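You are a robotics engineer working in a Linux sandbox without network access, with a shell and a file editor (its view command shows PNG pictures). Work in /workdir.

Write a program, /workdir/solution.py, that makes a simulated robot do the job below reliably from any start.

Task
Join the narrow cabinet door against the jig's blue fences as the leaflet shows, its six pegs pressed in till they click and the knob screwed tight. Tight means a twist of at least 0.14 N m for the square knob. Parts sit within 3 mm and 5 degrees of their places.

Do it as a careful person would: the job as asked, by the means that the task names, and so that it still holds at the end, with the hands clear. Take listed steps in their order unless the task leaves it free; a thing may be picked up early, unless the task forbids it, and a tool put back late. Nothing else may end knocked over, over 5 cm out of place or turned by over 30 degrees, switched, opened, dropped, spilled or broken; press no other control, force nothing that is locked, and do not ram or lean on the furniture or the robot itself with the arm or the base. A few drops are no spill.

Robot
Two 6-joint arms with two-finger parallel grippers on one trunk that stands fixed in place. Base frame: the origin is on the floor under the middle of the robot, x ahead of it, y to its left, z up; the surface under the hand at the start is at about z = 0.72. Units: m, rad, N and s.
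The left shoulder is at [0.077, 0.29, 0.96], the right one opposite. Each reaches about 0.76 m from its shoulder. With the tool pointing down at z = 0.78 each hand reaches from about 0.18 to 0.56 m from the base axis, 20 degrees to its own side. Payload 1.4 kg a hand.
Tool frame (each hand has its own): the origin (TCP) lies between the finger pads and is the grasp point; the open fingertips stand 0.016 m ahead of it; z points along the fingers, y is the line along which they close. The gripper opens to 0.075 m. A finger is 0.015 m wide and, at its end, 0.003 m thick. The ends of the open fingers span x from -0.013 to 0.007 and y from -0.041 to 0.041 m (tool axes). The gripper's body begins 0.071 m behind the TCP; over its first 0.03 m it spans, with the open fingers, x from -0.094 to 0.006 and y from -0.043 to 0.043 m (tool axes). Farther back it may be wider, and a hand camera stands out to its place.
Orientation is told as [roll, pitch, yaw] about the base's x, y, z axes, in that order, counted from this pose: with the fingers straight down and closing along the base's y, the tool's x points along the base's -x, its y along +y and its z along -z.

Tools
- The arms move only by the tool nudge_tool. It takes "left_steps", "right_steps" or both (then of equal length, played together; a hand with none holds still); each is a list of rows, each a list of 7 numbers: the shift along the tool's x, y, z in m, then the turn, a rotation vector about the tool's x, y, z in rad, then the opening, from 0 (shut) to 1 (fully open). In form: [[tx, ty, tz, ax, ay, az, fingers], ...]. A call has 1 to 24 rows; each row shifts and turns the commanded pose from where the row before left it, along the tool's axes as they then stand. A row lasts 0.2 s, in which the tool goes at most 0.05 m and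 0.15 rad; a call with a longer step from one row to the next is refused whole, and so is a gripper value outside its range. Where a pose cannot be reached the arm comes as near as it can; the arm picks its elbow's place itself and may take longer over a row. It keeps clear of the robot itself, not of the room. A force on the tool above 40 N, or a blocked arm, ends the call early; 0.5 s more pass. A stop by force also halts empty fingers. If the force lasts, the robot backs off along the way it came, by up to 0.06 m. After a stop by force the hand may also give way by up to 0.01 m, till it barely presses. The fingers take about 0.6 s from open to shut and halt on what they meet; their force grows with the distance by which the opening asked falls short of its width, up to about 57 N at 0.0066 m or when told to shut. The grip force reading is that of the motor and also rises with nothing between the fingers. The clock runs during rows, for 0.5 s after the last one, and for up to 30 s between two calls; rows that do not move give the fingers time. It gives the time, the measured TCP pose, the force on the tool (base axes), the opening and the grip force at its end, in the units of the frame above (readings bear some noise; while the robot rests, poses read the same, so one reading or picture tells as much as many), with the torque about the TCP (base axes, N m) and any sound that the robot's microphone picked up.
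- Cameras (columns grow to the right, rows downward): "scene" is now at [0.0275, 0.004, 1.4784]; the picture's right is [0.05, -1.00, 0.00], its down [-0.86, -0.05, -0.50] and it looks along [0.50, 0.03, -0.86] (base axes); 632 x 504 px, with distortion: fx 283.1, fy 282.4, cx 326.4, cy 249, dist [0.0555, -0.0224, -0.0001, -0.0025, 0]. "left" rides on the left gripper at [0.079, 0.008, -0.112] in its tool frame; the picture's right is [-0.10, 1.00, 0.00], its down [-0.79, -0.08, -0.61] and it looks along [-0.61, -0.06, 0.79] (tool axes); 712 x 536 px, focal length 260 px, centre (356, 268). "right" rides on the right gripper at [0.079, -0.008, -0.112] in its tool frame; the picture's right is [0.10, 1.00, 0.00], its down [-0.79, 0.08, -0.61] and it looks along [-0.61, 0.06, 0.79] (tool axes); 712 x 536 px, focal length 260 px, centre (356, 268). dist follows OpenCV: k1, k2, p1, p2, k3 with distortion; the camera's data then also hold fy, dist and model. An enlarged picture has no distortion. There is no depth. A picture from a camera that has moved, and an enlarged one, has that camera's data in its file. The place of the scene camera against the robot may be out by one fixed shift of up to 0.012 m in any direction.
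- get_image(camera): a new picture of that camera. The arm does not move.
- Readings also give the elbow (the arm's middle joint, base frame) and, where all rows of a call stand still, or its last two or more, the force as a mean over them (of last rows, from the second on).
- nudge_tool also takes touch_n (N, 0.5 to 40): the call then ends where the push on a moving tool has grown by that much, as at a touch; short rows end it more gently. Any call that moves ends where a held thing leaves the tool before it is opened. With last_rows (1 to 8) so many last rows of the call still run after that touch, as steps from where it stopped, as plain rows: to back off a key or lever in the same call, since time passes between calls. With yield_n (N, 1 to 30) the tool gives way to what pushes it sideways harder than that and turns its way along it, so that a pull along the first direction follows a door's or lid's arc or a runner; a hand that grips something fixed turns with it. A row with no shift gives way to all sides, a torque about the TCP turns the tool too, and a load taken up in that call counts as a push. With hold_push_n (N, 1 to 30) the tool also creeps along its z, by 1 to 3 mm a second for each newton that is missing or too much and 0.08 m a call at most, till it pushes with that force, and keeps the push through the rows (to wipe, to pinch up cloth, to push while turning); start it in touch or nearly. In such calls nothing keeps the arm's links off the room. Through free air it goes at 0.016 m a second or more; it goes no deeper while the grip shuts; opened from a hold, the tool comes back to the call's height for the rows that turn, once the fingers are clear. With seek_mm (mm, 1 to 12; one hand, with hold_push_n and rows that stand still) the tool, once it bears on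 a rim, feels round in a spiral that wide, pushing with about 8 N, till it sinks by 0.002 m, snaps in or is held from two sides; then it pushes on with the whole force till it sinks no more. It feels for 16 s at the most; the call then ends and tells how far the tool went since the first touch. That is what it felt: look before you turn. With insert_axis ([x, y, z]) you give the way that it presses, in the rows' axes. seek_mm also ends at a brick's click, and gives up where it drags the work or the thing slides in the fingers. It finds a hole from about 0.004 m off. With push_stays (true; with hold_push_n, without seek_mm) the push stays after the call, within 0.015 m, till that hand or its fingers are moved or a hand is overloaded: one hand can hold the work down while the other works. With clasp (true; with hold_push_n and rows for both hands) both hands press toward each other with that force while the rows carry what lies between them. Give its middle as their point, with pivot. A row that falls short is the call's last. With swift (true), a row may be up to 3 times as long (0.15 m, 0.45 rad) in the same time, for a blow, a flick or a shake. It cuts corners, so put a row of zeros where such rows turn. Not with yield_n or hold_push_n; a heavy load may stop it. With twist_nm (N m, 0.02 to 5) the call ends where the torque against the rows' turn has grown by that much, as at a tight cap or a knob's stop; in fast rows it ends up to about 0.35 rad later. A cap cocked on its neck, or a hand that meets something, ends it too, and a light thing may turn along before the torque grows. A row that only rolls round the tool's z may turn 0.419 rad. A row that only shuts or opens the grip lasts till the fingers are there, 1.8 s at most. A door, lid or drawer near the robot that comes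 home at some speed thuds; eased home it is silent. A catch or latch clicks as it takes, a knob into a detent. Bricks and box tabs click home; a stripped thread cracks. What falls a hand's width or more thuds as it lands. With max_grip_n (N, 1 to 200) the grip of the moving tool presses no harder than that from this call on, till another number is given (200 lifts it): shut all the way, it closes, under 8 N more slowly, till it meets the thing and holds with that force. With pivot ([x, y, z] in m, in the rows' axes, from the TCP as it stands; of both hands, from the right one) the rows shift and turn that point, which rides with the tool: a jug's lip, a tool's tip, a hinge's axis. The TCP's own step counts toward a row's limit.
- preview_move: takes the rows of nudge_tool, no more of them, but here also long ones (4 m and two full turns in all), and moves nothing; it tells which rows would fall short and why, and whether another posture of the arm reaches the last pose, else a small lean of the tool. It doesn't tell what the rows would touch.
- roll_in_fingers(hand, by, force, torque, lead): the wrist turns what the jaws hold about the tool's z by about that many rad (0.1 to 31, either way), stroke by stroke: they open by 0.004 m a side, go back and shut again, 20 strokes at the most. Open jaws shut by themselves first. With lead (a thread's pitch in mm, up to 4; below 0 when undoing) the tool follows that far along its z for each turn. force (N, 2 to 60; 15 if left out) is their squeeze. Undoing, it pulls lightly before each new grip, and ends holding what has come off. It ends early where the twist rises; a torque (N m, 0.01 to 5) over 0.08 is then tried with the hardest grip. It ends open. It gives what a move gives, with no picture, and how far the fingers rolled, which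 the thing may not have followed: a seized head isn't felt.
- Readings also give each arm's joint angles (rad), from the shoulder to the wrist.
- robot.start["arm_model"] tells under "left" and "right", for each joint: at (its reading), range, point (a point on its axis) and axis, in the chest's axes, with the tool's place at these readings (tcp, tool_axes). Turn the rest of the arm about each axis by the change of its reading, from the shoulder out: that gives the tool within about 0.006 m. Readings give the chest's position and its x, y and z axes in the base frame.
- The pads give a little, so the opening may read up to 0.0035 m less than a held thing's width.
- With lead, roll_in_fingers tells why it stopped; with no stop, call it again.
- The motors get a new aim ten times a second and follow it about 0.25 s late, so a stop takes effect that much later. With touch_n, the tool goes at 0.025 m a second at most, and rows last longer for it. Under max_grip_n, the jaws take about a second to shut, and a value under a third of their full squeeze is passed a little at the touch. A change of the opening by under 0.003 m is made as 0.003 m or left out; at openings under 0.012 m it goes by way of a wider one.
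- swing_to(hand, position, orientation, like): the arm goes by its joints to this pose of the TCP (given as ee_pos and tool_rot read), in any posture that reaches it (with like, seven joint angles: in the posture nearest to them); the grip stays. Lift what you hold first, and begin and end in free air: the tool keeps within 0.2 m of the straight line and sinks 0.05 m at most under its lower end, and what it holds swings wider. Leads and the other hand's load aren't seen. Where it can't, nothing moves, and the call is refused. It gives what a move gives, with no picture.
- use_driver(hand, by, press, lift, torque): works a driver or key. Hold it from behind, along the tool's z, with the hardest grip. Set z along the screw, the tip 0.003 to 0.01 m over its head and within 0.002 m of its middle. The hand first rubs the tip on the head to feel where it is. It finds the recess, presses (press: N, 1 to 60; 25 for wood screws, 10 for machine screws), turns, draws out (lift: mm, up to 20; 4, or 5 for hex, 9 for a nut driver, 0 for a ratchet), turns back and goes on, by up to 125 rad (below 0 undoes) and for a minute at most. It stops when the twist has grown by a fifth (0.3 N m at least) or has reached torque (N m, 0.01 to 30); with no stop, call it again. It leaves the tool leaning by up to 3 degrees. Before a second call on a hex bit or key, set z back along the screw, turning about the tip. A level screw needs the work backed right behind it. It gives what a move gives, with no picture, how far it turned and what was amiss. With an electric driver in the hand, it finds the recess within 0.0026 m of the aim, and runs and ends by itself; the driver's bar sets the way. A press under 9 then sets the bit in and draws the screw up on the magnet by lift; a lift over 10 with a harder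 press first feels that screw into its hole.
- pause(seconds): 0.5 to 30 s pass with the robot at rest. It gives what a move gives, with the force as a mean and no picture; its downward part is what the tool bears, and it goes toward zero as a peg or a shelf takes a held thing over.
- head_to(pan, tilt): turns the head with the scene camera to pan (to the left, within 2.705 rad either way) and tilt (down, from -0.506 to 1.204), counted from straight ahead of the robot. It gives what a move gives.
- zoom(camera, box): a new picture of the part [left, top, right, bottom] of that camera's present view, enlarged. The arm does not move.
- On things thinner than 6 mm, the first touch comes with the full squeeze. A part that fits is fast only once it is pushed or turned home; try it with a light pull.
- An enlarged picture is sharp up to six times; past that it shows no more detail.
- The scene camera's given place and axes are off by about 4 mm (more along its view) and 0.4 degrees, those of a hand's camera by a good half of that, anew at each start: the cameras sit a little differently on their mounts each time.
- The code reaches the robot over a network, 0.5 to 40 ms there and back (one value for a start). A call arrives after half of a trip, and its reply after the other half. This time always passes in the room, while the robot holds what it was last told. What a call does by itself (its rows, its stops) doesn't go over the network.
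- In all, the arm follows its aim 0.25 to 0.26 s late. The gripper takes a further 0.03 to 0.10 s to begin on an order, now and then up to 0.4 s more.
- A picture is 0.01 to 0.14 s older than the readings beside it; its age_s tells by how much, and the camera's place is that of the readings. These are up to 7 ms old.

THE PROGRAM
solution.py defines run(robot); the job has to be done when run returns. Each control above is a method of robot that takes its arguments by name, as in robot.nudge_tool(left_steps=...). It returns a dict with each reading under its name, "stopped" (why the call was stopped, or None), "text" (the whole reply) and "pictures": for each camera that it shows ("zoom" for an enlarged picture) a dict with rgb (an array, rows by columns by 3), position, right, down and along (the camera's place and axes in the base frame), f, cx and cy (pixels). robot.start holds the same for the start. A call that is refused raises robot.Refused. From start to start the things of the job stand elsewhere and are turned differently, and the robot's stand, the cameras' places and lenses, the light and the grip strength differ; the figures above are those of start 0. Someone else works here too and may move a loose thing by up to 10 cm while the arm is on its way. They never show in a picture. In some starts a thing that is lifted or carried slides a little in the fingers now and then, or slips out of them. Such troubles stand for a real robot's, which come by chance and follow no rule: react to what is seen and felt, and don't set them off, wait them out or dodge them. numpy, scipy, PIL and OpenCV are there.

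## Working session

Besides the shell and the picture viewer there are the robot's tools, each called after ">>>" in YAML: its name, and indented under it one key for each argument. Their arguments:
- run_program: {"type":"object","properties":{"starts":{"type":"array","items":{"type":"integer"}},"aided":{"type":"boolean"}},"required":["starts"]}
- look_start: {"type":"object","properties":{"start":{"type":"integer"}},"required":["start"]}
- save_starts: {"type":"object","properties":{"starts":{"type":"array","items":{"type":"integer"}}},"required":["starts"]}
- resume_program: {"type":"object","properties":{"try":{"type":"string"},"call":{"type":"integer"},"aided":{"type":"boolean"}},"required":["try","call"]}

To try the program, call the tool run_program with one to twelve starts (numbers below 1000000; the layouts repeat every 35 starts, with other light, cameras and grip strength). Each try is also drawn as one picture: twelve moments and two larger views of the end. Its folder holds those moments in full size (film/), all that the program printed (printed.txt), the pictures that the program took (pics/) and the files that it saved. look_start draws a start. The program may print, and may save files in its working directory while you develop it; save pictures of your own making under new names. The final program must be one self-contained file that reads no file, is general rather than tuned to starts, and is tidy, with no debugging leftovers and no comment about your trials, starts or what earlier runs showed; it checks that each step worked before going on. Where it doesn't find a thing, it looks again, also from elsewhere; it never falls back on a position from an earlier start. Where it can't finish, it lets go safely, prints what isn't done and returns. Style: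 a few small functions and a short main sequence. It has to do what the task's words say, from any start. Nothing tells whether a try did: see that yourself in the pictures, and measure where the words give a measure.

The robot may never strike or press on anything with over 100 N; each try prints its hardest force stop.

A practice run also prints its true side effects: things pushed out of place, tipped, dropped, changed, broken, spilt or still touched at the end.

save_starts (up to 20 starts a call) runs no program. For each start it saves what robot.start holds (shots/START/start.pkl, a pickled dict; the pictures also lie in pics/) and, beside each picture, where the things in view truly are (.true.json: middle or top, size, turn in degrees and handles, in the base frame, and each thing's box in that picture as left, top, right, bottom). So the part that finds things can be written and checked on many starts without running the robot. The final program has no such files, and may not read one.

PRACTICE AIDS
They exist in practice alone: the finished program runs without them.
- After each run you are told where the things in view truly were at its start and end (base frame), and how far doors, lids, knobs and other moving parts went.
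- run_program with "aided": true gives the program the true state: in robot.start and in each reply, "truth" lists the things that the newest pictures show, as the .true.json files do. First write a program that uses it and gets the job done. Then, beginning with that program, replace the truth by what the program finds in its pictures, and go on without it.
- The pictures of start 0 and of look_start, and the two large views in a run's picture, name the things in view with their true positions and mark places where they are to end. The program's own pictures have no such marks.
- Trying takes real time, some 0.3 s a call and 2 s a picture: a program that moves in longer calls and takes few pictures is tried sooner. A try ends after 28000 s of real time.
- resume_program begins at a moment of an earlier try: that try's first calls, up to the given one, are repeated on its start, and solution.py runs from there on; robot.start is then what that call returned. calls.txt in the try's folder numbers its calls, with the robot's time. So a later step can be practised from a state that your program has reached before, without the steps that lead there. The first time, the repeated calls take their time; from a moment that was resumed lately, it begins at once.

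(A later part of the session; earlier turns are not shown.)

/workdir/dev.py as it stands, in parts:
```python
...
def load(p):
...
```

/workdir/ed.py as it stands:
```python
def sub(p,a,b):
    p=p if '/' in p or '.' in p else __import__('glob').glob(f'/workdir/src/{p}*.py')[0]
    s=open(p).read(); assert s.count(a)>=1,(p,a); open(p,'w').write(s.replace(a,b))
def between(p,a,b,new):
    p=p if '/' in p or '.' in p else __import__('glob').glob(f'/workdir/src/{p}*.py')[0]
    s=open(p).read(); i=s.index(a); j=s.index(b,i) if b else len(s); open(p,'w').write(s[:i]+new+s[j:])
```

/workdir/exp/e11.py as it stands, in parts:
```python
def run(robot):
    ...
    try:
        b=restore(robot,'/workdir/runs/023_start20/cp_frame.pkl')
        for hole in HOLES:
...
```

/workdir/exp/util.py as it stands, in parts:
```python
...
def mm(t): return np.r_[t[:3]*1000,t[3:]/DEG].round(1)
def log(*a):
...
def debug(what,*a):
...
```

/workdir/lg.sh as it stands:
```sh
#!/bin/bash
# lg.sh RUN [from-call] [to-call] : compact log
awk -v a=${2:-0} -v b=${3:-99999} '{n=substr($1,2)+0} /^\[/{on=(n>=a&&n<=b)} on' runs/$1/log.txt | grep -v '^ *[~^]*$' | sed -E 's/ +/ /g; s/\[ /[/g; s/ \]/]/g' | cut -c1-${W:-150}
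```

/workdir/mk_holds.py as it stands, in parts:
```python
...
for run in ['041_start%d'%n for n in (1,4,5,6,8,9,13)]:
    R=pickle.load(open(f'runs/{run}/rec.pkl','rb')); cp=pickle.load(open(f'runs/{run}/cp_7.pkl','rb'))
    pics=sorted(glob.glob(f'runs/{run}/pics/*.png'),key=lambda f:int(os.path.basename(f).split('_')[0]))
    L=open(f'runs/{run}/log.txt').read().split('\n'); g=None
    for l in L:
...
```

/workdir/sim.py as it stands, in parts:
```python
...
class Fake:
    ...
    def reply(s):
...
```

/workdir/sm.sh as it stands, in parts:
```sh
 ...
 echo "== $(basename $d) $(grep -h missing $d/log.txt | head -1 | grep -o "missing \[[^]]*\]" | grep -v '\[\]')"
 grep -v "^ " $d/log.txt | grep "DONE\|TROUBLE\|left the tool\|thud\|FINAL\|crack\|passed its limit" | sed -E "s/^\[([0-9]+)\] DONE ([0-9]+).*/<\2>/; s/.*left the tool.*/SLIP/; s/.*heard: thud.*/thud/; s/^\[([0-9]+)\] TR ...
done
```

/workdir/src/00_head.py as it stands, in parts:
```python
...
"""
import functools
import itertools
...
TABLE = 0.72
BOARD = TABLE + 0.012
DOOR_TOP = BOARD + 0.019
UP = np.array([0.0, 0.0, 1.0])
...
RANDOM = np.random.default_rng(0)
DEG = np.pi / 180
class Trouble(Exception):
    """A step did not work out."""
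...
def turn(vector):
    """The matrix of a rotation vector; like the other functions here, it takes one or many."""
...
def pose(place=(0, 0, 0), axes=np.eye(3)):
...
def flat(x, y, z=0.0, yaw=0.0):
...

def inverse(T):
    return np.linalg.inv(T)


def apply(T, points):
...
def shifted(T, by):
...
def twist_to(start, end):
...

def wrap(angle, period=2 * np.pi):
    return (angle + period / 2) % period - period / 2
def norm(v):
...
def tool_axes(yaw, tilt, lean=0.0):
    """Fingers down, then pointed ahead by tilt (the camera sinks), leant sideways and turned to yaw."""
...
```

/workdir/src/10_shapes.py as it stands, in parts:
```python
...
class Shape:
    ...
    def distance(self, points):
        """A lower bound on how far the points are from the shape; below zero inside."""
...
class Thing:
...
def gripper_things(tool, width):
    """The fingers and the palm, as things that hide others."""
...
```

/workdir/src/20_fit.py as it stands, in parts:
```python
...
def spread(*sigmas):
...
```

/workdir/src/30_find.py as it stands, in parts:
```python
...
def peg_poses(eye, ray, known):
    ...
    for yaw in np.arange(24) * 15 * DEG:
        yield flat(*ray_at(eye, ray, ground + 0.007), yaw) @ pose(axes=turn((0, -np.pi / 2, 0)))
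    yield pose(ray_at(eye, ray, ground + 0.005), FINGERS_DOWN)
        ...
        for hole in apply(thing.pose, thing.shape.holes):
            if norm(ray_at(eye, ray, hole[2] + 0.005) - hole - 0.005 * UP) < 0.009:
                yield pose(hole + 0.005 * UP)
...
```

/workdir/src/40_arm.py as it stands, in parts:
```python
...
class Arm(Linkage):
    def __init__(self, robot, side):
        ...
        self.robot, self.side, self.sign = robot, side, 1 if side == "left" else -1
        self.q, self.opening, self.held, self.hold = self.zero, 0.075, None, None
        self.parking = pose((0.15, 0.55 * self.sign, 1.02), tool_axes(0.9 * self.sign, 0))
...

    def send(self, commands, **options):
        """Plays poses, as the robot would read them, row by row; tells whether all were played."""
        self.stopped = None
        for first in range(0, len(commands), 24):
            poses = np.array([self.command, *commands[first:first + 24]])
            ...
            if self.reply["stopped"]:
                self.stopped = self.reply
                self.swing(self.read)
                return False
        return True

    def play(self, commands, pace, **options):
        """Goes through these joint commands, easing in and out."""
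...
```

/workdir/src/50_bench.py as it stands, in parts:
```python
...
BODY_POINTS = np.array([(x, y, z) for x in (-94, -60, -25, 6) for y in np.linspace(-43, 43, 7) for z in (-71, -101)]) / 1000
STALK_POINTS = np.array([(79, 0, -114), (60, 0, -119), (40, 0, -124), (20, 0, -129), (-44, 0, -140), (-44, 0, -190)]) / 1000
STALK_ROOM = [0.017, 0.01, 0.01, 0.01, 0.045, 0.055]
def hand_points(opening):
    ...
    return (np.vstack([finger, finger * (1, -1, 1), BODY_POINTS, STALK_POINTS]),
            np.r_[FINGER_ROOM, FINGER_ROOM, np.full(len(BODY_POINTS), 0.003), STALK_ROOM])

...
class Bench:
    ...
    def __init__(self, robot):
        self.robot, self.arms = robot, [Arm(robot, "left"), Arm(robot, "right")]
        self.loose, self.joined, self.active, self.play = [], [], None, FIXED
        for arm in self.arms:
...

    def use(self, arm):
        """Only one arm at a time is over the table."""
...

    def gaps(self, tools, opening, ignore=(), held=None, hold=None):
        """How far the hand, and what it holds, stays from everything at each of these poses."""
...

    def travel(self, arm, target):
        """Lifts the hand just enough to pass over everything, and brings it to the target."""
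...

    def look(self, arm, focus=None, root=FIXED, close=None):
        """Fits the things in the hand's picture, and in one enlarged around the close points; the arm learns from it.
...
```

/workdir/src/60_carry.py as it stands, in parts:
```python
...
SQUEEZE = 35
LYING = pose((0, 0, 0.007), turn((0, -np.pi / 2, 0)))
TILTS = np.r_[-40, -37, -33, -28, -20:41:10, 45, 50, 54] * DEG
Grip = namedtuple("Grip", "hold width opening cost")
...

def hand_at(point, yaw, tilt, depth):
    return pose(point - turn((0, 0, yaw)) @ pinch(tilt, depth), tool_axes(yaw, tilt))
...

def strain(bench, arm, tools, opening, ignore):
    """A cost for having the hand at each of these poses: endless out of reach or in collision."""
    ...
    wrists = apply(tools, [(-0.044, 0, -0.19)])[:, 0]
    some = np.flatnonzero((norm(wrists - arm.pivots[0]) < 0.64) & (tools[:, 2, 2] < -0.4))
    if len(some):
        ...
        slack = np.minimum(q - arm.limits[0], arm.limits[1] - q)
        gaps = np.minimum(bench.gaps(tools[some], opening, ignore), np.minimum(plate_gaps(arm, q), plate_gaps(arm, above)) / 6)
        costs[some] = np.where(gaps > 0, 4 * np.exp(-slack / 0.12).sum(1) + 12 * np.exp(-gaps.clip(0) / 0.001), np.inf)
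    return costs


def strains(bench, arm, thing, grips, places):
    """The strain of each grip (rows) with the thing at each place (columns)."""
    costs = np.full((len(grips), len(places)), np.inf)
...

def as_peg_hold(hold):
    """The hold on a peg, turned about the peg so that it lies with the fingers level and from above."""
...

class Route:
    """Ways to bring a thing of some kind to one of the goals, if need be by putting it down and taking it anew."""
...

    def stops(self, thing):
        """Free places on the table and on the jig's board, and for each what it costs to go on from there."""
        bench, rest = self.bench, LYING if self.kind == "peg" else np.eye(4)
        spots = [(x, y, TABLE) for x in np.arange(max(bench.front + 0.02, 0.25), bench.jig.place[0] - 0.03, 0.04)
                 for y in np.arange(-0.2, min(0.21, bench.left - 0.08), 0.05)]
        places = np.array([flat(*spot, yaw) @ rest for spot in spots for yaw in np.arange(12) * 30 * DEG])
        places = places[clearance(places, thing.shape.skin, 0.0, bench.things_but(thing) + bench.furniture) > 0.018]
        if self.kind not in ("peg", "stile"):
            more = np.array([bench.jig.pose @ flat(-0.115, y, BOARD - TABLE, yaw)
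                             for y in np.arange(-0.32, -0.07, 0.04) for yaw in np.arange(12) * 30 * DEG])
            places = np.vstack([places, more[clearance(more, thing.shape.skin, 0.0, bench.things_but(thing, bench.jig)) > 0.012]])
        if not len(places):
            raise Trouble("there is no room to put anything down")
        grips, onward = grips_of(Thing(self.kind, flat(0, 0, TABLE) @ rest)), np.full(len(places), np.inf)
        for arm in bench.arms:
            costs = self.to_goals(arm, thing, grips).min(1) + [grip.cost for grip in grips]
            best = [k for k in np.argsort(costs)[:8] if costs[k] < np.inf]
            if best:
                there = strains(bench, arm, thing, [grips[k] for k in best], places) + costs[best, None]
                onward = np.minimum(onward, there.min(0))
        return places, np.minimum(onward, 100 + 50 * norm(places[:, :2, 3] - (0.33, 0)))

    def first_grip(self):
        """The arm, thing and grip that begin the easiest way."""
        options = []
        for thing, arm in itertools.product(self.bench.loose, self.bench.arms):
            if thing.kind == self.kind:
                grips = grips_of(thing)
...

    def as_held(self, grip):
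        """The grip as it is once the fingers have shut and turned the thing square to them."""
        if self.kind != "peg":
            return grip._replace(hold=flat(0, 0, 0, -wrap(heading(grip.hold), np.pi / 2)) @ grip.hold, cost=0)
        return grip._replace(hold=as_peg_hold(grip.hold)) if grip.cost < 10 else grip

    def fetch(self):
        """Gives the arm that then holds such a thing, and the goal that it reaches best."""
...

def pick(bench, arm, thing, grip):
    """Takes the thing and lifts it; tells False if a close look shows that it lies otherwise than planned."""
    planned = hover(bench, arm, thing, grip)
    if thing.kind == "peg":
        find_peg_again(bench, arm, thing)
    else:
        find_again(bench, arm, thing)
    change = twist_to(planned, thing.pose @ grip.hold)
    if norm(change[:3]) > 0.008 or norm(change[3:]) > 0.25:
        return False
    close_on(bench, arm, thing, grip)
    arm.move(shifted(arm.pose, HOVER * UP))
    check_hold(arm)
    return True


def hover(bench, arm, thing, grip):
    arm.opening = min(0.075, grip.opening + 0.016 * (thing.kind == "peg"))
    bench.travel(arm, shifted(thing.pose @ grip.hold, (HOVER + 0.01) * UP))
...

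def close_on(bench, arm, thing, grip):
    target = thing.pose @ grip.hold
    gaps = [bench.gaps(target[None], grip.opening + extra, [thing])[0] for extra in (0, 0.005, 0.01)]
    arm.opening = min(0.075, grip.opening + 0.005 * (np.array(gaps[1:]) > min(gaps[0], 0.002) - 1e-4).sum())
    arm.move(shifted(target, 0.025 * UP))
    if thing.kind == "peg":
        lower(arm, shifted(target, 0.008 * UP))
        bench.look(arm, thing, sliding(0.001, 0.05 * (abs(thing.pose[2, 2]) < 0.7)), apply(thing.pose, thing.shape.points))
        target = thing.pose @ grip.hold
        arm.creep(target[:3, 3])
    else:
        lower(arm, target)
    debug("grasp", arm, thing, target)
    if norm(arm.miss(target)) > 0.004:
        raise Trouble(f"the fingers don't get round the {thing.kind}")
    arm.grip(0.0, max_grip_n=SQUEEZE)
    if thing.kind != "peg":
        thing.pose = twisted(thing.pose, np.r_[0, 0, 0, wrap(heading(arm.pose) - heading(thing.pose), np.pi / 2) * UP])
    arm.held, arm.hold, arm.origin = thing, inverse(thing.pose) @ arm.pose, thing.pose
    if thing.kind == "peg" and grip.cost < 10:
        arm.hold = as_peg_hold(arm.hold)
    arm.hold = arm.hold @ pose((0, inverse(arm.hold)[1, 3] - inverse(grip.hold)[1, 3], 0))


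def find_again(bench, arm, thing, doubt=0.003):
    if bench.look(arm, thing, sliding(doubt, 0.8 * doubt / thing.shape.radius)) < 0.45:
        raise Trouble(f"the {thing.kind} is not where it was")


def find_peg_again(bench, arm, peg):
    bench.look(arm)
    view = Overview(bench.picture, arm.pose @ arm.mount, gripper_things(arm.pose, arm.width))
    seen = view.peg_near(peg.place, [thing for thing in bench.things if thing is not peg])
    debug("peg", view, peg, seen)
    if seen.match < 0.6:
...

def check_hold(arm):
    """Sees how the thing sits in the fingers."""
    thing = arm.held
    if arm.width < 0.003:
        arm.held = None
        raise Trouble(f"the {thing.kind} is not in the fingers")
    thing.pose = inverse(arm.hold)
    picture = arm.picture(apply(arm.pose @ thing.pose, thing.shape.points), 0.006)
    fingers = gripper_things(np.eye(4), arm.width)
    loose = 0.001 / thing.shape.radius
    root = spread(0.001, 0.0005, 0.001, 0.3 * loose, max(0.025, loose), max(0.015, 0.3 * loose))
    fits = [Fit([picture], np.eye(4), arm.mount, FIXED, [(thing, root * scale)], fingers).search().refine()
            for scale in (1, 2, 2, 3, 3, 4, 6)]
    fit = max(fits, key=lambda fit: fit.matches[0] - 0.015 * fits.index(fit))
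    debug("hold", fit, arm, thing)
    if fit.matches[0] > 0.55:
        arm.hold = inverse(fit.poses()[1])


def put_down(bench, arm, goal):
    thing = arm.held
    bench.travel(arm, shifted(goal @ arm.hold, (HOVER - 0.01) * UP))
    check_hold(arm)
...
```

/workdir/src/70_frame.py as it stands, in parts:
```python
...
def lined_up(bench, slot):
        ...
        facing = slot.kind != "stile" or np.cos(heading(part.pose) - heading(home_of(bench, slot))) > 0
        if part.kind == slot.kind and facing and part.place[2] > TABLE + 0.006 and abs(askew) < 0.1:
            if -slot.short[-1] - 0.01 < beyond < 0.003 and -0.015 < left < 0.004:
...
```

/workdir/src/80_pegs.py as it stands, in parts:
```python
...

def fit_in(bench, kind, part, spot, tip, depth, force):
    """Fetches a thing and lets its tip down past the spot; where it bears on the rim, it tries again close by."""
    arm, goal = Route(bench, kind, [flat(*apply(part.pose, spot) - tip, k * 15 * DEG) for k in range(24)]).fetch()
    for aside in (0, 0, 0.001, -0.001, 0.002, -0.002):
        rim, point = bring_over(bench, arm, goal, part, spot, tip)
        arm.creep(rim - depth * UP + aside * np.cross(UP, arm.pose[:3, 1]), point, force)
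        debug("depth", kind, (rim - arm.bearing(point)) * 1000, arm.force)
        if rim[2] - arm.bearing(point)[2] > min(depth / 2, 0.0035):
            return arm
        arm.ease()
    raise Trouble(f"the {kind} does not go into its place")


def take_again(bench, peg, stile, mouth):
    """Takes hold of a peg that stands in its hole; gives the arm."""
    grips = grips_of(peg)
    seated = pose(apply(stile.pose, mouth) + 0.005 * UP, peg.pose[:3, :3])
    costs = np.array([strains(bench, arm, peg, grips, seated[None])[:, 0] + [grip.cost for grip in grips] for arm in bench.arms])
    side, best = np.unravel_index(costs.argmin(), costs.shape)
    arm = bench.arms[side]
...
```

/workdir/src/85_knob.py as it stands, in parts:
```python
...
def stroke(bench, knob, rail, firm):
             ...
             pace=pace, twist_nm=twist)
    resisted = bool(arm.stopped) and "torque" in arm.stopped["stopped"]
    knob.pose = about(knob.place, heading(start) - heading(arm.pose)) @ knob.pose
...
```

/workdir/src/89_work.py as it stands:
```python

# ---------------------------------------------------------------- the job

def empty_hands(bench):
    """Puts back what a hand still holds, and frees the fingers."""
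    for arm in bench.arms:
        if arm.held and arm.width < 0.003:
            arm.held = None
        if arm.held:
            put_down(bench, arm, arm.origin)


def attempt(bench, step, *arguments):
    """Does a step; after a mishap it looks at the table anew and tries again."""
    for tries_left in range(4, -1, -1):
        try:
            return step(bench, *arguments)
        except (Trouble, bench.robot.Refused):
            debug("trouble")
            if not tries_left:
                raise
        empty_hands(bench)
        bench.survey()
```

View /tmp/m.png

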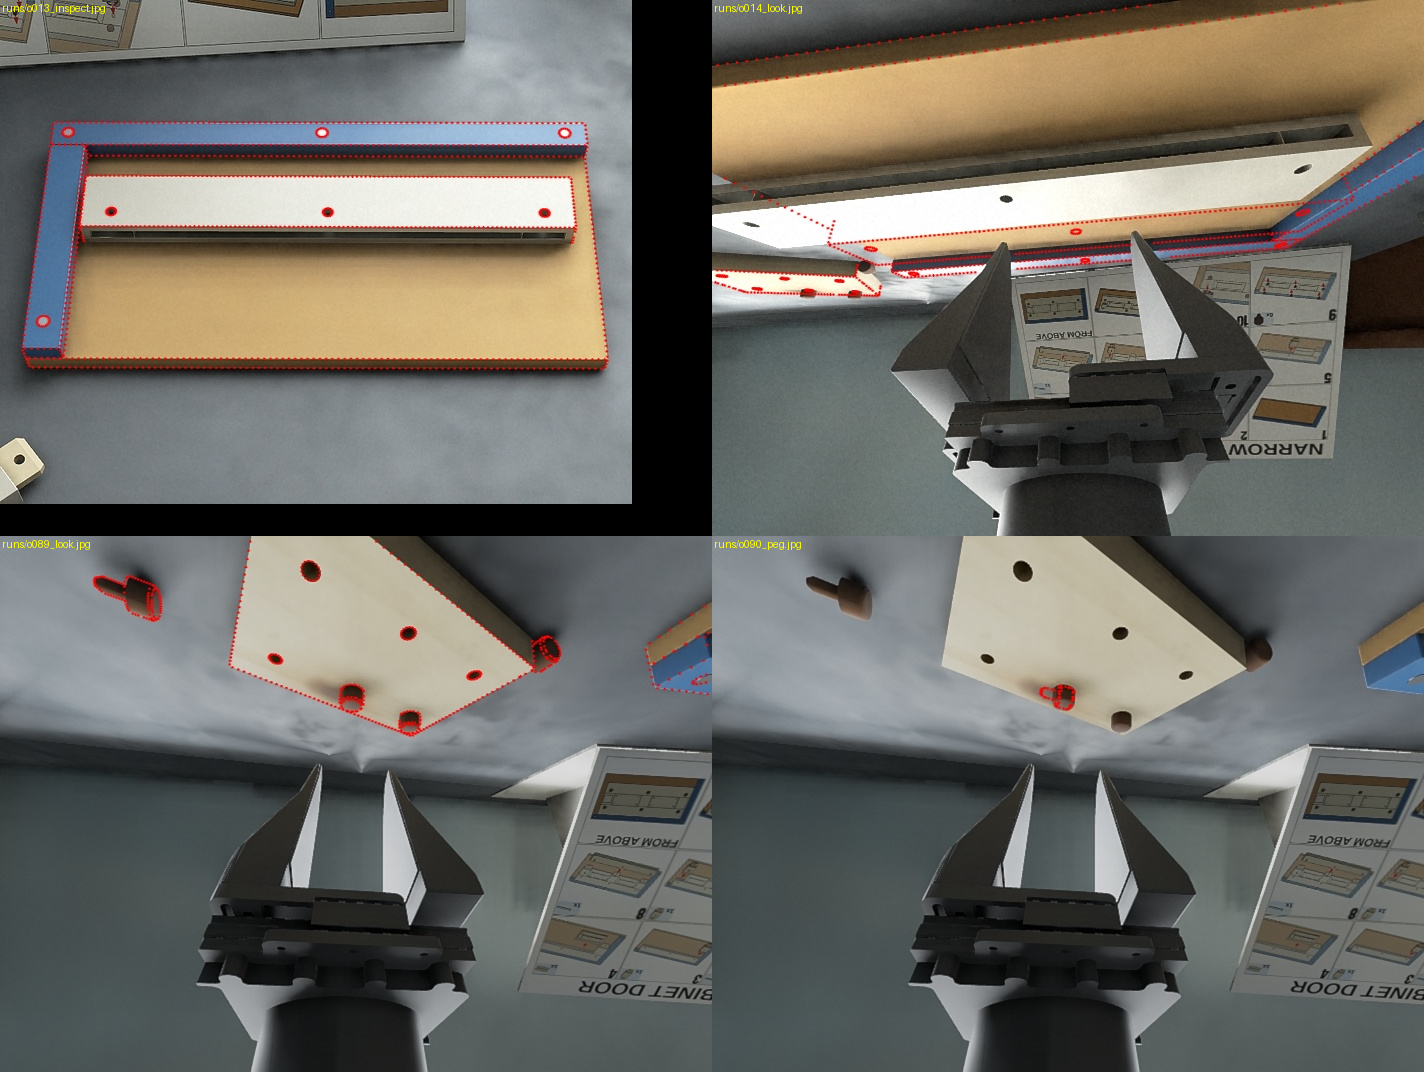

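```bash
cd /workdir && ./lg.sh 041_start6 1150 1206 | grep -v "press \[" | cut -c1-130; python - <<'E'
exec(open('dev.py').read())
for run in ('041_start3','041_start5','041_start9','023_start20','023_start0'):
  try: R=pickle.load(open(f'runs/{run}/rec.pkl','rb'))
  except Exception as e: print(run,e); continue
  for i,r in enumerate(R):
    if 'left the tool' in str(r['reply']['stopped']):
        c=r['commands']; print(run,r['call'],r['by'],'from',r['c0'][:3,3].round(3),'to',c[-1][:3,3].round(3),'top',c[:,2,3].max().round(3),'stop',np.round(r['reply'][r['side']+'_ee_pos'],3),len(c),'rows',r['reply']['time']-R[i-1]['reply']['time'],r['reply']['text'][:90].replace('\n','|'))
E
```

```text
[1151] clicked False [-4.5 5.4 32.7]
[1156] o184 look left 0.82 arm [-1.1 -1.7 -0.1 -0. -0.1 -0.3] peg 0.76 [-0.4 -0.1 0.]
[1156] proud 2.137
[1159] o185 look left 0.80 arm [0.7 0.4 0. 0. 0. -0.] peg 0.24 [-0.5 -0.9 0.]
[1159] TROUBLE peg_height < take_again < set_peg < attempt Trouble('the peg is not in its hole')
[1168] o186 inspect stile 0.96 0.88 [-0.2 -0. 0.3]
[1168] offset stile -1.329 -1.241 -0.074
[1170] o187 look left 0.81 arm [-0.1 -0.8 0.2 -0. 0. -0.1] stile 0.93 [-0.2 -0.7 0.]
[1182] beside left 22 [-5.46 0.38 -0.38]
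[1184] shift [9.9 -0.7 0.4] err [-4.5 -0.3 0.5] dq [-9. 18. -34.] q3 1.41 [-2.9 -0.5 2.2]
[1184] pushed [-1. -0.3 0.5 -0.4 0.7 0.5] [-2.9 -0.5 2.2]
[1188] o188 inspect stile 0.90 0.86 [-0.2 0. 0.3]
[1188] offset stile -0.136 -1.372 -0.014
[1190] o189 look right 0.72 arm [-0.2 0.7 0.3 0.1 0.1 0.1] stile 0.88 [0.4 0.4 -0.1]
[1194] beside right 22 [-0.53 -5.47 -0.32]
[1195] o190 look right 0.80 arm [-0.5 0.2 0.2 0. 0. -0.] stile 0.87 [0.6 0.3 -0.2]
[1195] nudge stile right 2.872 3.774
[1201] o191 inspect stile 0.89 0.86 [-0.2 -0. 0.3]
[1201] offset stile -0.341 -0.140 0.034
[1204] o192 look left 0.79 arm [0.3 0. 0. 0.1 0.1 0.] peg 0.27 [-0.4 -0.6 0.]
[1204] TROUBLE peg_height < take_again < set_peg < attempt Trouble('the peg is not in its hole')
```

```bash
cd /workdir && python mont.py /tmp/m.png 1 1 runs/041_start6/o184_look.jpg runs/041_start6/o185_look.jpg; grep -h "left the tool" runs/0*/log.txt | cut -c1-300 | head; python - <<'E'
exec(open('dev.py').read())
for run in ('041_start3','041_start5','041_start9','023_start20','023_start0'):
  try: R=pickle.load(open(f'runs/{run}/rec.pkl','rb'))
  except Exception as e: print(run,e); continue
  calls=[int(l[1:l.index(']')]) for l in open(f'runs/{run}/log.txt') if 'left the tool' in l]
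  for i,r in enumerate(R):
    if r['call']-1 in calls:
        c=r['commands']; print(run,r['call'],r['by'],'from',r['c0'][:3,3].round(3),'to',c[-1][:3,3].round(3),'top',c[:,2,3].max().round(3),'stop',np.round(r['reply'][r['side']+'_ee_pos'],3),len(c),'rows',round(r['reply']['time']-R[i-1]['reply']['time'],1))
E
```

```text
[226]    > stopped in row 4 (right hand): the held thing left the tool; the commanded pose is now the measured one
[161]    > stopped in row 4 (left hand): the held thing left the tool; the commanded pose is now the measured one
[188]    > stopped in row 8 (left hand): the held thing left the tool; the commanded pose is now the measured one
[210]    > heard: thud | stopped in row 6 (left hand): the held thing left the tool; the commanded pose is now the measured one
[336]    > stopped in row 5 (left hand): the held thing left the tool; the commanded pose is now the measured one
[463]    > stopped in row 7 (left hand): the held thing left the tool; the commanded pose is now the measured one
[165]    > stopped in row 4 (right hand): the held thing left the tool; the commanded pose is now the measured one
[1165]    > stopped in row 24 (left hand): the held thing left the tool; the commanded pose is now the measured one
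[668]    > stopped in row 11 (right hand): the held thing left the tool; the commanded pose is now the measured one
041_start3 166 follow from [ 0.34 -0.2   0.78] to [0.42 0.13 0.78] top 0.803 stop [ 0.38 -0.16  0.8 ] 17 rows 3.0
041_start5 1166 follow from [ 0.29 -0.1   0.79] to [0.43 0.01 0.8 ] top 0.801 stop [ 0.37 -0.03  0.8 ] 36 rows 6.3
041_start9 669 follow from [ 0.48 -0.2   0.79] to [ 0.38 -0.24  0.76] top 0.8 stop [ 0.38 -0.24  0.79] 41 rows 8.8
023_start20 211 follow from [0.52 0.46 0.78] to [0.53 0.1  0.77] top 0.854 stop [0.54 0.4  0.85] 22 rows 3.3
023_start20 337 follow from [0.41 0.4  0.78] to [ 0.53 -0.04  0.77] top 0.791 stop [0.46 0.35 0.79] 22 rows 2.8
023_start0 189 follow from [0.38 0.33 0.78] to [0.51 0.09 0.78] top 0.801 stop [0.49 0.2  0.8 ] 14 rows 4.2
```

View /tmp/m.png

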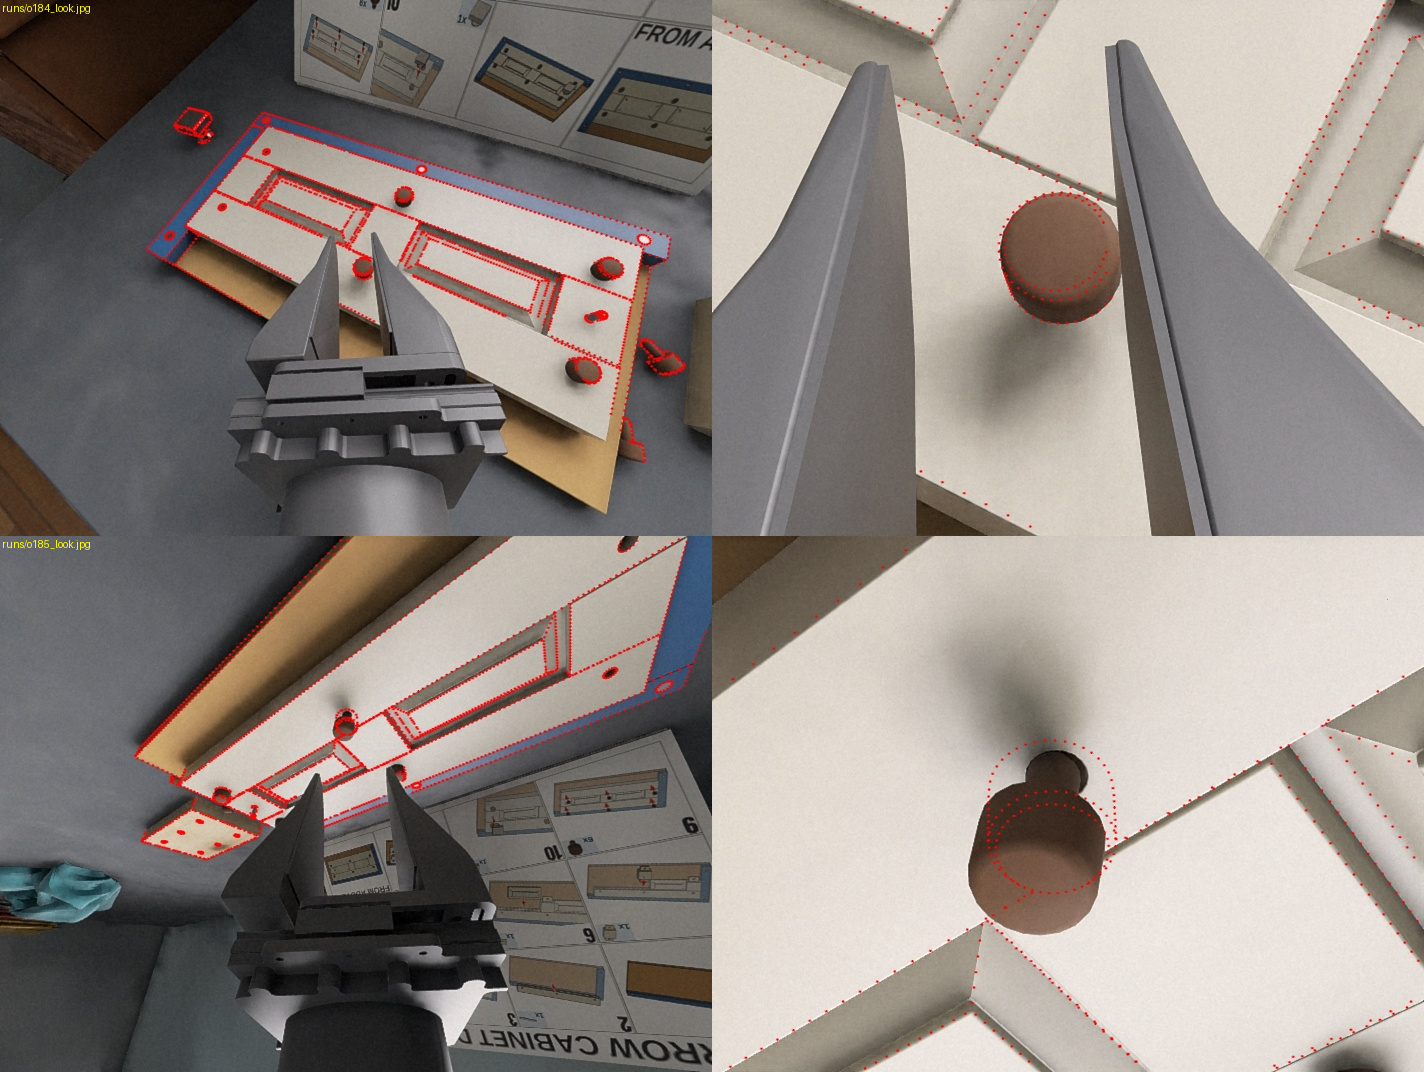

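```bash
cd /workdir && cp -r src src_ctx7
python - <<'E'
exec(open('ed.py').read())
# ---- arm: slips
sub('40','''                self.stopped = self.reply
                self.swing(self.read)
                return False''','''                self.stopped = self.reply["stopped"]
                self.swing(self.read)
                if self.held and "left the tool" in self.stopped:
                    self.lose()
                return False''')
sub('40','''    def play(self, commands, pace''','''    def lose(self):
        thing, self.held = self.held, None
        thing.pose = self.pose @ inverse(self.hold)
        raise Trouble(f"the {thing.kind} has slipped out of the fingers")

    def play(self, commands, pace''')
sub('40','''self.q, self.opening, self.held, self.hold = self.zero, 0.075, None, None''','''self.q, self.opening, self.held, self.hold, self.origin = self.zero, 0.075, None, None, None''')
sub('85','''resisted = bool(arm.stopped) and "torque" in arm.stopped["stopped"]''','''resisted = "torque" in arm.stopped''')
sub('40','''        self.stopped = None
''','''        self.stopped = ""
''')
# ---- bench: body, travel
sub('50','''STALK_POINTS =''','''BODY_ROOM = np.interp(BODY_POINTS[:, 0], (-0.094, -0.025), (0.0115, 0.003))
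STALK_POINTS =''')
sub('50','''np.full(len(BODY_POINTS), 0.003), STALK_ROOM''','''BODY_ROOM, STALK_ROOM''')
between('50','    def travel(self','    def look(self','''    def heights(self, arm, tools):
        """The least heights at which the hand passes over everything along these poses, with gentle slopes."""
        lifts = np.arange(0, 0.16, 0.007)
        gaps = self.gaps(shifted(tools, lifts[:, None, None] * UP).reshape(-1, 4, 4), arm).reshape(len(lifts), -1)
        needed = tools[:, 2, 3] + lifts[(gaps >= np.minimum(0.012, gaps.max(0) - 0.001)).argmax(0)]
        legs = twist_to(tools[:-1], tools[1:])
        way = np.r_[0, np.cumsum(norm(legs[:, :2]) + 0.1 * norm(legs[:, 3:]))]
        apart = (np.abs(way - way[:, None]) - 0.02).clip(0)
        return np.maximum(tools[:, 2, 3], np.where(needed > tools[:, 2, 3], needed - 0.6 * apart, 0).max(1))

    def travel(self, arm, target):
        """Lifts the hand just enough to pass over everything, and brings it to the target."""
        self.use(arm)
        here, (end, miss), best = arm.pose, arm.solve(target), (0.0, None)
        if miss > 0.003:
            raise Trouble("the place is out of reach")
        across = np.linspace(arm.q, end, int(np.abs(end - arm.q).max() / 0.025) + 2)
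        level = arm.true(across)[0]
        level[:, 2, 3] = np.maximum(level[:, 2, 3] * (not arm.held), np.linspace(here[2, 3], target[2, 3], len(level)))
        heights = self.heights(arm, level)
        for lift in (0.0, 0.015, 0.03, 0.05, 0.08, 0.12, 0.18):
            level[:, 2, 3] = np.maximum(heights, min(here[2, 3], target[2, 3]) + lift)
            up, down = arm.solve(straight(here, level[0]), arm.q)[0], arm.solve(straight(level[-1], target), end)[0]
            path = np.vstack([up, arm.solve(level, across, 8)[0], down])
            gaps = np.minimum(self.gaps(arm.true(path)[0], arm), plate_gaps(arm, path) + 0.005)
            gap = gaps[len(up):-len(down)].min()
            legs_free = gaps[:len(up)].min() > min(0, gaps[0]) - 0.002 and gaps[-len(down):].min() > 0
            if legs_free and gap > best[0] and np.abs(np.diff(path, axis=0)).max() < 0.3:
                best = gap, path
            if best[0] > 0.01:
                break
        if best[0] < 0.002:
            raise Trouble("there is no free way")
        if not arm.follow(best[1], 0.4 if arm.held else 0.9):
            raise Trouble("the hand was stopped on its way")

''')
between('50','    def gaps(self','    def heights(self','''    def room(self, tools, opening, ignore=()):
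        """How far a hand stays from everything at each of these poses."""
        return clearance(tools, *hand_points(opening), self.obstacles(*ignore))

    def gaps(self, tools, arm):
        """The same for this arm's hand as it is, with what it holds."""
        gaps = self.room(tools, max(arm.opening, arm.width))
        if arm.held:
            gaps = np.minimum(gaps, clearance(tools, apply(inverse(arm.hold), arm.held.shape.skin), 0.0, self.obstacles()))
        return gaps

''')
sub('50','''    def use(self, arm):''','''    def obstacles(self, *ignore):
        return self.things_but(*ignore) + self.furniture + [self.table]

    def use(self, arm):''')
sub('60','bench.gaps(tools[some], opening, ignore)','bench.room(tools[some], opening, ignore)')
sub('60','bench.gaps(target[None]','bench.room(target[None]')
sub('60','''(tools[:, 2, 2] < -0.4))''','''(tools[:, 2, 2] < -0.4) & (tools[:, 2, 0] < 0.67))''')
# ---- grips for any pose
between('60','def hand_at(','def strain(bench','''def hand_at(point, across, tilt, depth):
    """The hand with its pads at the point, closing along the line across, and tilted about that line."""
    ahead = np.cross(across, UP) / norm(across[:2])
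    axes = np.c_[ahead, across, np.cross(ahead, across)]
    return pose(point - axes @ pinch(tilt, depth), axes @ tool_axes(0, tilt))


def level_line(yaw):
    return np.array([np.cos(yaw), np.sin(yaw), 0])


def peg_spots(peg):
    """Where the fingers may meet a peg: point, the line along which they close, its width, the pads' depth, a cost."""
    if abs(peg.pose[2, 2]) > 0.7:
        return [(peg.place + 0.001 * UP, level_line(k * 15 * DEG), 0.014, 0.004, 0) for k in range(24)]
    lines = [level_line(np.arctan2(peg.pose[0, 2], -peg.pose[1, 2]) + k * 15 * DEG) for k in range(24)]
    return ([(apply(peg.pose, (0, 0, 0.0036)), lines[k], 0.014, 0.0056, 0) for k in (0, 12)]
            + [(apply(peg.pose, (0, 0, -0.006)), lines[k], 0.022, 0.0056, 12) for k in (6, 18)]
            + [(peg.place, lines[k], 0.018, 0.0056, 15 + abs(wrap(k, 12))) for k in range(24) if 0 < abs(wrap(k, 12)) < 5])


def part_spots(part):
    """The same for the other things; one that does not lie flat may also be taken with less of the pads."""
    spots = {"stile": [((0, y, 0.01), 0, 0.042, 0.007, abs(y) * 40) for y in (0, -0.025, 0.025, -0.06, 0.06)],
             "panel": [((0, y, 0.01), 0, 0.058, 0.0075, abs(y) * 30) for y in (0, -0.02, 0.02)],
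             "knob": [((0, 0, 0.021), yaw, 0.03, 0.007, 0) for yaw in (0, 90)]}.get(part.kind, [((0, 0, 0.01), 90, 0.04, 0.007, 0)])
    skews = (0,) if part.kind in ("stile", "panel") else (0, -15, 15, -30, 30)
    return [(apply(part.pose, point), part.pose[:3, :3] @ level_line((yaw + flip + skew) * DEG), width + abs(skew) / 2000,
             depth - less, cost + (skew != 0) * 15 + abs(skew) / 5 + 1000 * less)
            for point, yaw, width, depth, cost in spots for flip in (0, 180) for skew in skews
            for less in ((0,) if lies_flat(part.pose) else (0, 0.004))]


def grips_of(thing):
    back, (spots, play) = inverse(thing.pose), (peg_spots, 0.007) if thing.kind == "peg" else (part_spots, 0.011)
    return [Grip(back @ hand_at(point, across, tilt, depth), width, width + play, cost + (tilt - 0.3) ** 2 / 2)
            for point, across, width, depth, cost in spots(thing) if abs(across[2]) < 0.7 for tilt in TILTS]


''')
sub('00','''def wrap(angle''','''def lies_flat(T):
    return T[2, 2] > 0.9995


def wrap(angle''')
between('60','def as_peg_hold','class Route','''def squared(kind, hold):
    """The hold once the shut fingers have turned the thing square to them; a peg's is then told from above."""
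    across = np.arctan2(hold[1, 1], hold[0, 1])
    if kind != "peg":
        return flat(0, 0, 0, -wrap(across, np.pi / 2)) @ hold
    hold = flat(0, 0, 0, np.pi / 2 - across) @ hold
    return hold if hold[0, 2] < 0 else flat(0, 0, 0, np.pi) @ hold


''')
between('60','    def as_held','    def fetch','''    def as_held(self, grip):
        if self.kind == "peg" and grip.cost >= 10:
            return grip
        return grip._replace(hold=squared(self.kind, grip.hold), cost=0)

''')
between('60','    def stops(self','    def first_grip','''    def stops(self, thing):
        """Free places on the table and on the jig's board, and for each what it costs to go on from there."""
        options = [self.stops_at(thing, rest) for rest in RESTS.get(self.kind, [np.eye(4)])]
        return [np.concatenate(column) for column in zip(*options)]

    def stops_at(self, thing, rest):
        bench = self.bench
        spots = [(x, y, TABLE) for x in np.arange(max(bench.front + 0.02, 0.25), bench.jig.place[0] - 0.03, 0.04)
                 for y in np.arange(-0.2, min(0.21, bench.left - 0.08), 0.05)]
        places = np.array([flat(*spot, yaw) @ rest for spot in spots for yaw in np.arange(12) * 30 * DEG])
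        places = places[clearance(places, thing.shape.skin, 0.0, bench.things_but(thing) + bench.furniture) > 0.018]
        if self.kind not in ("peg", "stile"):
            more = np.array([bench.jig.pose @ flat(-0.115, y, BOARD - TABLE, yaw) @ rest
                             for y in np.arange(-0.32, -0.07, 0.04) for yaw in np.arange(12) * 30 * DEG])
            places = np.vstack([places, more[clearance(more, thing.shape.skin, 0.0, bench.things_but(thing, bench.jig)) > 0.012]])
        if not len(places):
            raise Trouble("there is no room to put anything down")
        grips, onward = grips_of(Thing(self.kind, flat(0, 0, TABLE) @ rest)), np.full(len(places), np.inf)
        for arm in bench.arms:
            costs = self.to_goals(arm, thing, grips).min(1) + [grip.cost for grip in grips]
            best = [k for k in np.argsort(costs)[:8] if costs[k] < np.inf]
            if best:
                there = strains(bench, arm, thing, [grips[k] for k in best], places) + costs[best, None]
                onward = np.minimum(onward, there.min(0))
        return places, np.minimum(onward, 100 + 50 * norm(places[:, :2, 3] - (0.33, 0)))

''')
sub('60','''LYING = pose((0, 0, 0.007), turn((0, -np.pi / 2, 0)))
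''','''RESTS = {"peg": [on_side(0.007)], "knob": [np.eye(4), on_side(0.015)]}
''')
sub('00','''def inverse(T):''','''def on_side(height, angle=np.pi / 2):
    return pose((0, 0, height), turn((0, -angle, 0)))


def inverse(T):''')
between('60','def pick(','def hover(','''def pick(bench, arm, thing, grip):
    """Takes the thing and lifts it; tells False if a close look shows that it lies otherwise than planned."""
    planned = hover(bench, arm, thing, grip)
    if thing.kind == "peg":
        find_peg_again(bench, arm, thing)
    else:
        find_again(bench, arm, thing)
    change = twist_to(planned, thing.pose @ grip.hold)
    if norm(change[:3]) > 0.008 or norm(change[3:]) > 0.25:
        return False
    close_on(bench, arm, thing, grip)
    arm.origin = thing.pose
    arm.move(shifted(arm.pose, 0.018 * UP))
    check_hold(arm)
    return True


''')
between('60','def close_on(','def find_peg_again(','''def close_on(bench, arm, thing, grip):
    target = thing.pose @ grip.hold
    gaps = [bench.room(target[None], grip.opening + extra, [thing])[0] for extra in (0, 0.005, 0.01)]
    arm.opening = min(0.075, grip.opening + 0.005 * (np.array(gaps[1:]) > min(gaps[0], 0.002) - 1e-4).sum())
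    arm.move(shifted(target, 0.025 * (UP - target[2, 1] * target[:3, 1])))
    if thing.kind == "peg":
        lower(arm, shifted(target, 0.008 * UP))
        bench.look(arm, thing, sliding(0.001, 0.05 * (abs(thing.pose[2, 2]) < 0.7)), apply(thing.pose, thing.shape.points))
        target = thing.pose @ grip.hold
        arm.creep(target[:3, 3], force=4.5)
    else:
        lower(arm, target)
    debug("grasp", arm, thing, target)
    if norm(arm.miss(target)) > 0.004:
        raise Trouble(f"the fingers don't get round the {thing.kind}")
    if arm.force[2] > 4.5:
        arm.ease()
    arm.grip(0.0, max_grip_n=SQUEEZE)
    arm.held, arm.hold, arm.origin = thing, inverse(thing.pose) @ arm.pose, None
    if thing.kind != "peg" or grip.cost < 10:
        arm.hold = squared(thing.kind, arm.hold)
    if thing.kind != "peg":
        thing.pose = arm.pose @ inverse(arm.hold)
    arm.hold = arm.hold @ pose((0, inverse(arm.hold)[1, 3] - inverse(grip.hold)[1, 3], 0))


def find_again(bench, arm, thing, doubt=0.003):
    angle = 0.8 * doubt / thing.shape.radius
    root = sliding(doubt, angle) if lies_flat(thing.pose) else spread(doubt, doubt, 0.002, 0.07, 0.07, angle)
    if bench.look(arm, thing, root) < 0.5:
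        raise Trouble(f"the {thing.kind} is not where it was")


''')
between('60','def check_hold(','def put_down(','''def check_hold(arm):
    """Sees how the thing sits in the fingers, and whether it has slid down. A peg is too small to show its distance."""
    if arm.width < 0.003:
        arm.lose()
    thing = Thing(arm.held.kind, inverse(arm.hold))
    picture = arm.picture(apply(arm.pose @ thing.pose, thing.shape.points), 0.008)
    fingers, down = gripper_things(np.eye(4), arm.width), np.r_[-arm.pose[2, :3], 0, 0, 0]
    loose = min(0.03, 0.001 / thing.shape.radius)
    root = spread(0.001, 0.0005, 0.001, 0.4 * loose, max(0.025, loose), max(0.015, 0.5 * loose))
    if thing.kind == "peg":
        sight = (thing.place - arm.mount[:3, 3]) / norm(thing.place - arm.mount[:3, 3])
        root[:3] -= 0.9 * np.outer(sight, sight @ root[:3])
    scales = np.array([1, 2, 2, 3, 3, 4, 6])
    fits = [Fit([picture], np.eye(4), arm.mount, FIXED, [(thing, np.c_[root * scale, down * 0.001 * (scale - 1)])],
                fingers).search().refine() for scale in scales]
    fit = fits[np.argmax([fit.matches[0] for fit in fits] - 0.01 * scales - (0.12 if thing.kind == "peg" else 0.03) * (scales > 1))]
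    debug("hold", fit, arm, thing)
    if fit.matches[0] > 0.55:
        arm.hold = inverse(fit.poses()[1])


''')
sub('60','''    arm.held = None
    arm.move(shifted(arm.pose, HOVER * UP))''','''    arm.held = arm.origin = None
    arm.move(shifted(arm.pose, HOVER * UP))''')
# ---- pegs
between('80','def fit_in(','def take_again(','''def fit_in(bench, kind, part, spot, tip, depth, force):
    """Fetches a thing and lets its tip down past the spot; where it bears on the rim, it tries again close by."""
    goals = [flat(*apply(part.pose, spot) - tip - (depth + 0.002) * UP, k * 15 * DEG) for k in range(24)]
    arm, goal = Route(bench, kind, goals).fetch()
    for aside in (0, 0.002, -0.002, 0, 0.0038, -0.0038):
        rim, point = bring_over(bench, arm, goal, part, spot, tip)
        aim = rim + aside * np.cross(UP, arm.pose[:3, 1])
        if aside:
            arm.creep(aim + 0.003 * UP, point, force)
        arm.creep(aim - depth * UP, point, force)
        debug("depth", kind, round(np.arcsin(-arm.pose[2, 0]) / DEG), aside, (rim - arm.bearing(point)) * 1000, arm.force)
        if rim[2] - arm.bearing(point)[2] > 0.003:
            arm.origin = None
            return arm
        arm.ease()
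    raise Trouble(f"the {kind} does not go into its place")


''')
between('80','def take_again(',None,'''def hover_over(bench, peg, stile, mouth):
    """Brings a hand over the peg in this hole, to where it sees its height. Gives the arm and the grip."""
    seated = pose(apply(stile.pose, mouth) + 0.005 * UP)
    grips = [grip for grip in grips_of(Thing("peg", seated)) if -0.1 < -grip.hold[2, 0] < 0.72]
    costs = np.array([strains(bench, arm, peg, grips, seated[None])[:, 0] + [grip.cost for grip in grips] for arm in bench.arms])
    side, best = np.unravel_index(costs.argmin(), costs.shape)
    peg.pose = shifted(seated, 0.004 * UP)
    hover(bench, bench.arms[side], peg, grips[best])
    return bench.arms[side], grips[best]


def peg_height(bench, arm, peg, stile, mouth):
    """How far the head of the peg in this hole stands off the stile."""
    for guess, lean in ((0.001, 0.01), (0.005, 0.05), (0.008, 0.08)):
        peg.pose = pose(apply(stile.pose, mouth) + (0.005 + guess) * UP)
        root = spread(0.0004 + 0.012 * lean, 0.0004 + 0.012 * lean, 0.0025, lean, lean, 0)
        if bench.look(arm, peg, root, apply(peg.pose, peg.shape.points)) > 0.62:
            debug("proud", (peg.place[2] - 0.005 - DOOR_TOP) * 1000, np.arccos(peg.pose[2, 2]) / DEG)
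            return peg.place[2] - 0.005 - DOOR_TOP
    raise Trouble("the peg is not in its hole")


def press(arm, stile, mouth, force):
    """Presses the held peg down its hole and lets go. Tells whether it clicked."""
    arm.grip(0.0, max_grip_n=200)
    clicked = arm.creep(apply(stile.pose, mouth) - 0.03 * UP, apply(inverse(arm.hold), PEG_TIP), force)
    debug("clicked", clicked, arm.force)
    arm.ease()
    let_go(arm)
    return clicked


def set_peg(bench, hole):
    """Presses a peg into the hole till it clicks. A hand that lies far over only starts it, and takes it anew."""
    square_up(bench)
    place = apply(bench.jig.pose, (*hole, DOOR_TOP - TABLE))
    stile, mouth = min(((part, mouth) for part in bench.joined for mouth in part.shape.holes),
                       key=lambda pair: norm(apply(pair[0].pose, pair[1]) - place))
    peg = next((peg for peg in bench.loose if norm(peg.place - place - 0.007 * UP) < 0.008 and peg.pose[2, 2] > 0.9), None)
    clicked = False
    if peg is None:
        arm = fit_in(bench, "peg", stile, mouth, PEG_TIP, 0.006, 7)
        peg = arm.held
        clicked = press(arm, stile, mouth, 31 if -0.25 < -arm.pose[2, 0] < 0.68 else 10)
    for count in range(4):
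        arm, grip = hover_over(bench, peg, stile, mouth)
        if peg_height(bench, arm, peg, stile, mouth) < (0.0013 if clicked else 0.0005 * count - 0.001 * (count == 0)):
            bench.loose.remove(peg)
            bench.joined.append(peg)
            return
        peg.pose = pose(peg.place)
        close_on(bench, arm, peg, grip)
        clicked = press(arm, stile, mouth, 31) or clicked
    raise Trouble("the peg does not go home")
''')
sub('30','''            if norm(ray_at(eye, ray, hole[2] + 0.005) - hole - 0.005 * UP) < 0.009:''','''            if norm(np.cross(hole + 0.006 * UP - eye, ray)) < 0.008 * norm(ray):''')
sub('30','''yield flat(*ray_at(eye, ray, ground + 0.007), yaw) @ pose(axes=turn((0, -np.pi / 2, 0)))''','''yield flat(*ray_at(eye, ray, ground + 0.007), yaw) @ on_side(0.0)''')
sub('70','''        if part.kind == slot.kind and facing and part.place[2] > TABLE + 0.006 and abs(askew) < 0.1:''','''        if part.kind == slot.kind and facing and lies_flat(part.pose) and abs(part.place[2] - BOARD) < 0.003 and abs(askew) < 0.1:''')
open('src/89_work.py','w').write('''
# ---------------------------------------------------------------- the job

def empty_hands(bench):
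    """Puts back what a hand still holds, or else lets it down where it is."""
    for arm in bench.arms:
        if arm.held and arm.origin is not None:
            with contextlib.suppress(Trouble, bench.robot.Refused):
                put_down(bench, arm, arm.origin)
        if arm.held and arm.origin is not None:
            arm.follow(arm.solve(straight(arm.pose, shifted(arm.pose, (TABLE - arm.pose[2, 3]) * UP)), arm.q)[0], 0.1, touch_n=6)
        if arm.held:
            let_go(arm)


def attempt(bench, step, *arguments):
    """Does a step; after a mishap it looks at the table anew and tries again, less bound to the easiest way."""
    for count in range(7):
        try:
            if count:
                empty_hands(bench)
                bench.survey()
            bench.whim = 2.0 * max(0, count - 1)
            return step(bench, *arguments)
        except (Trouble, bench.robot.Refused) as trouble:
            debug("trouble")
            reason = trouble
    raise Trouble(reason)
''')
sub('00','import functools','import contextlib\nimport functools')
sub('50','self.loose, self.joined, self.active, self.play = [], [], None, FIXED','self.loose, self.joined, self.lost, self.active, self.play, self.whim = [], [], {}, None, FIXED, 0.0')
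sub('60','''np.inf)
    return costs


def strains''','''np.inf)
    return costs + bench.whim * RANDOM.random(len(costs))


def strains''')
E
grep -n "LYING\|as_peg_hold\|grip_spots\|take_again" src/*.py
```

```text
(no output)
```

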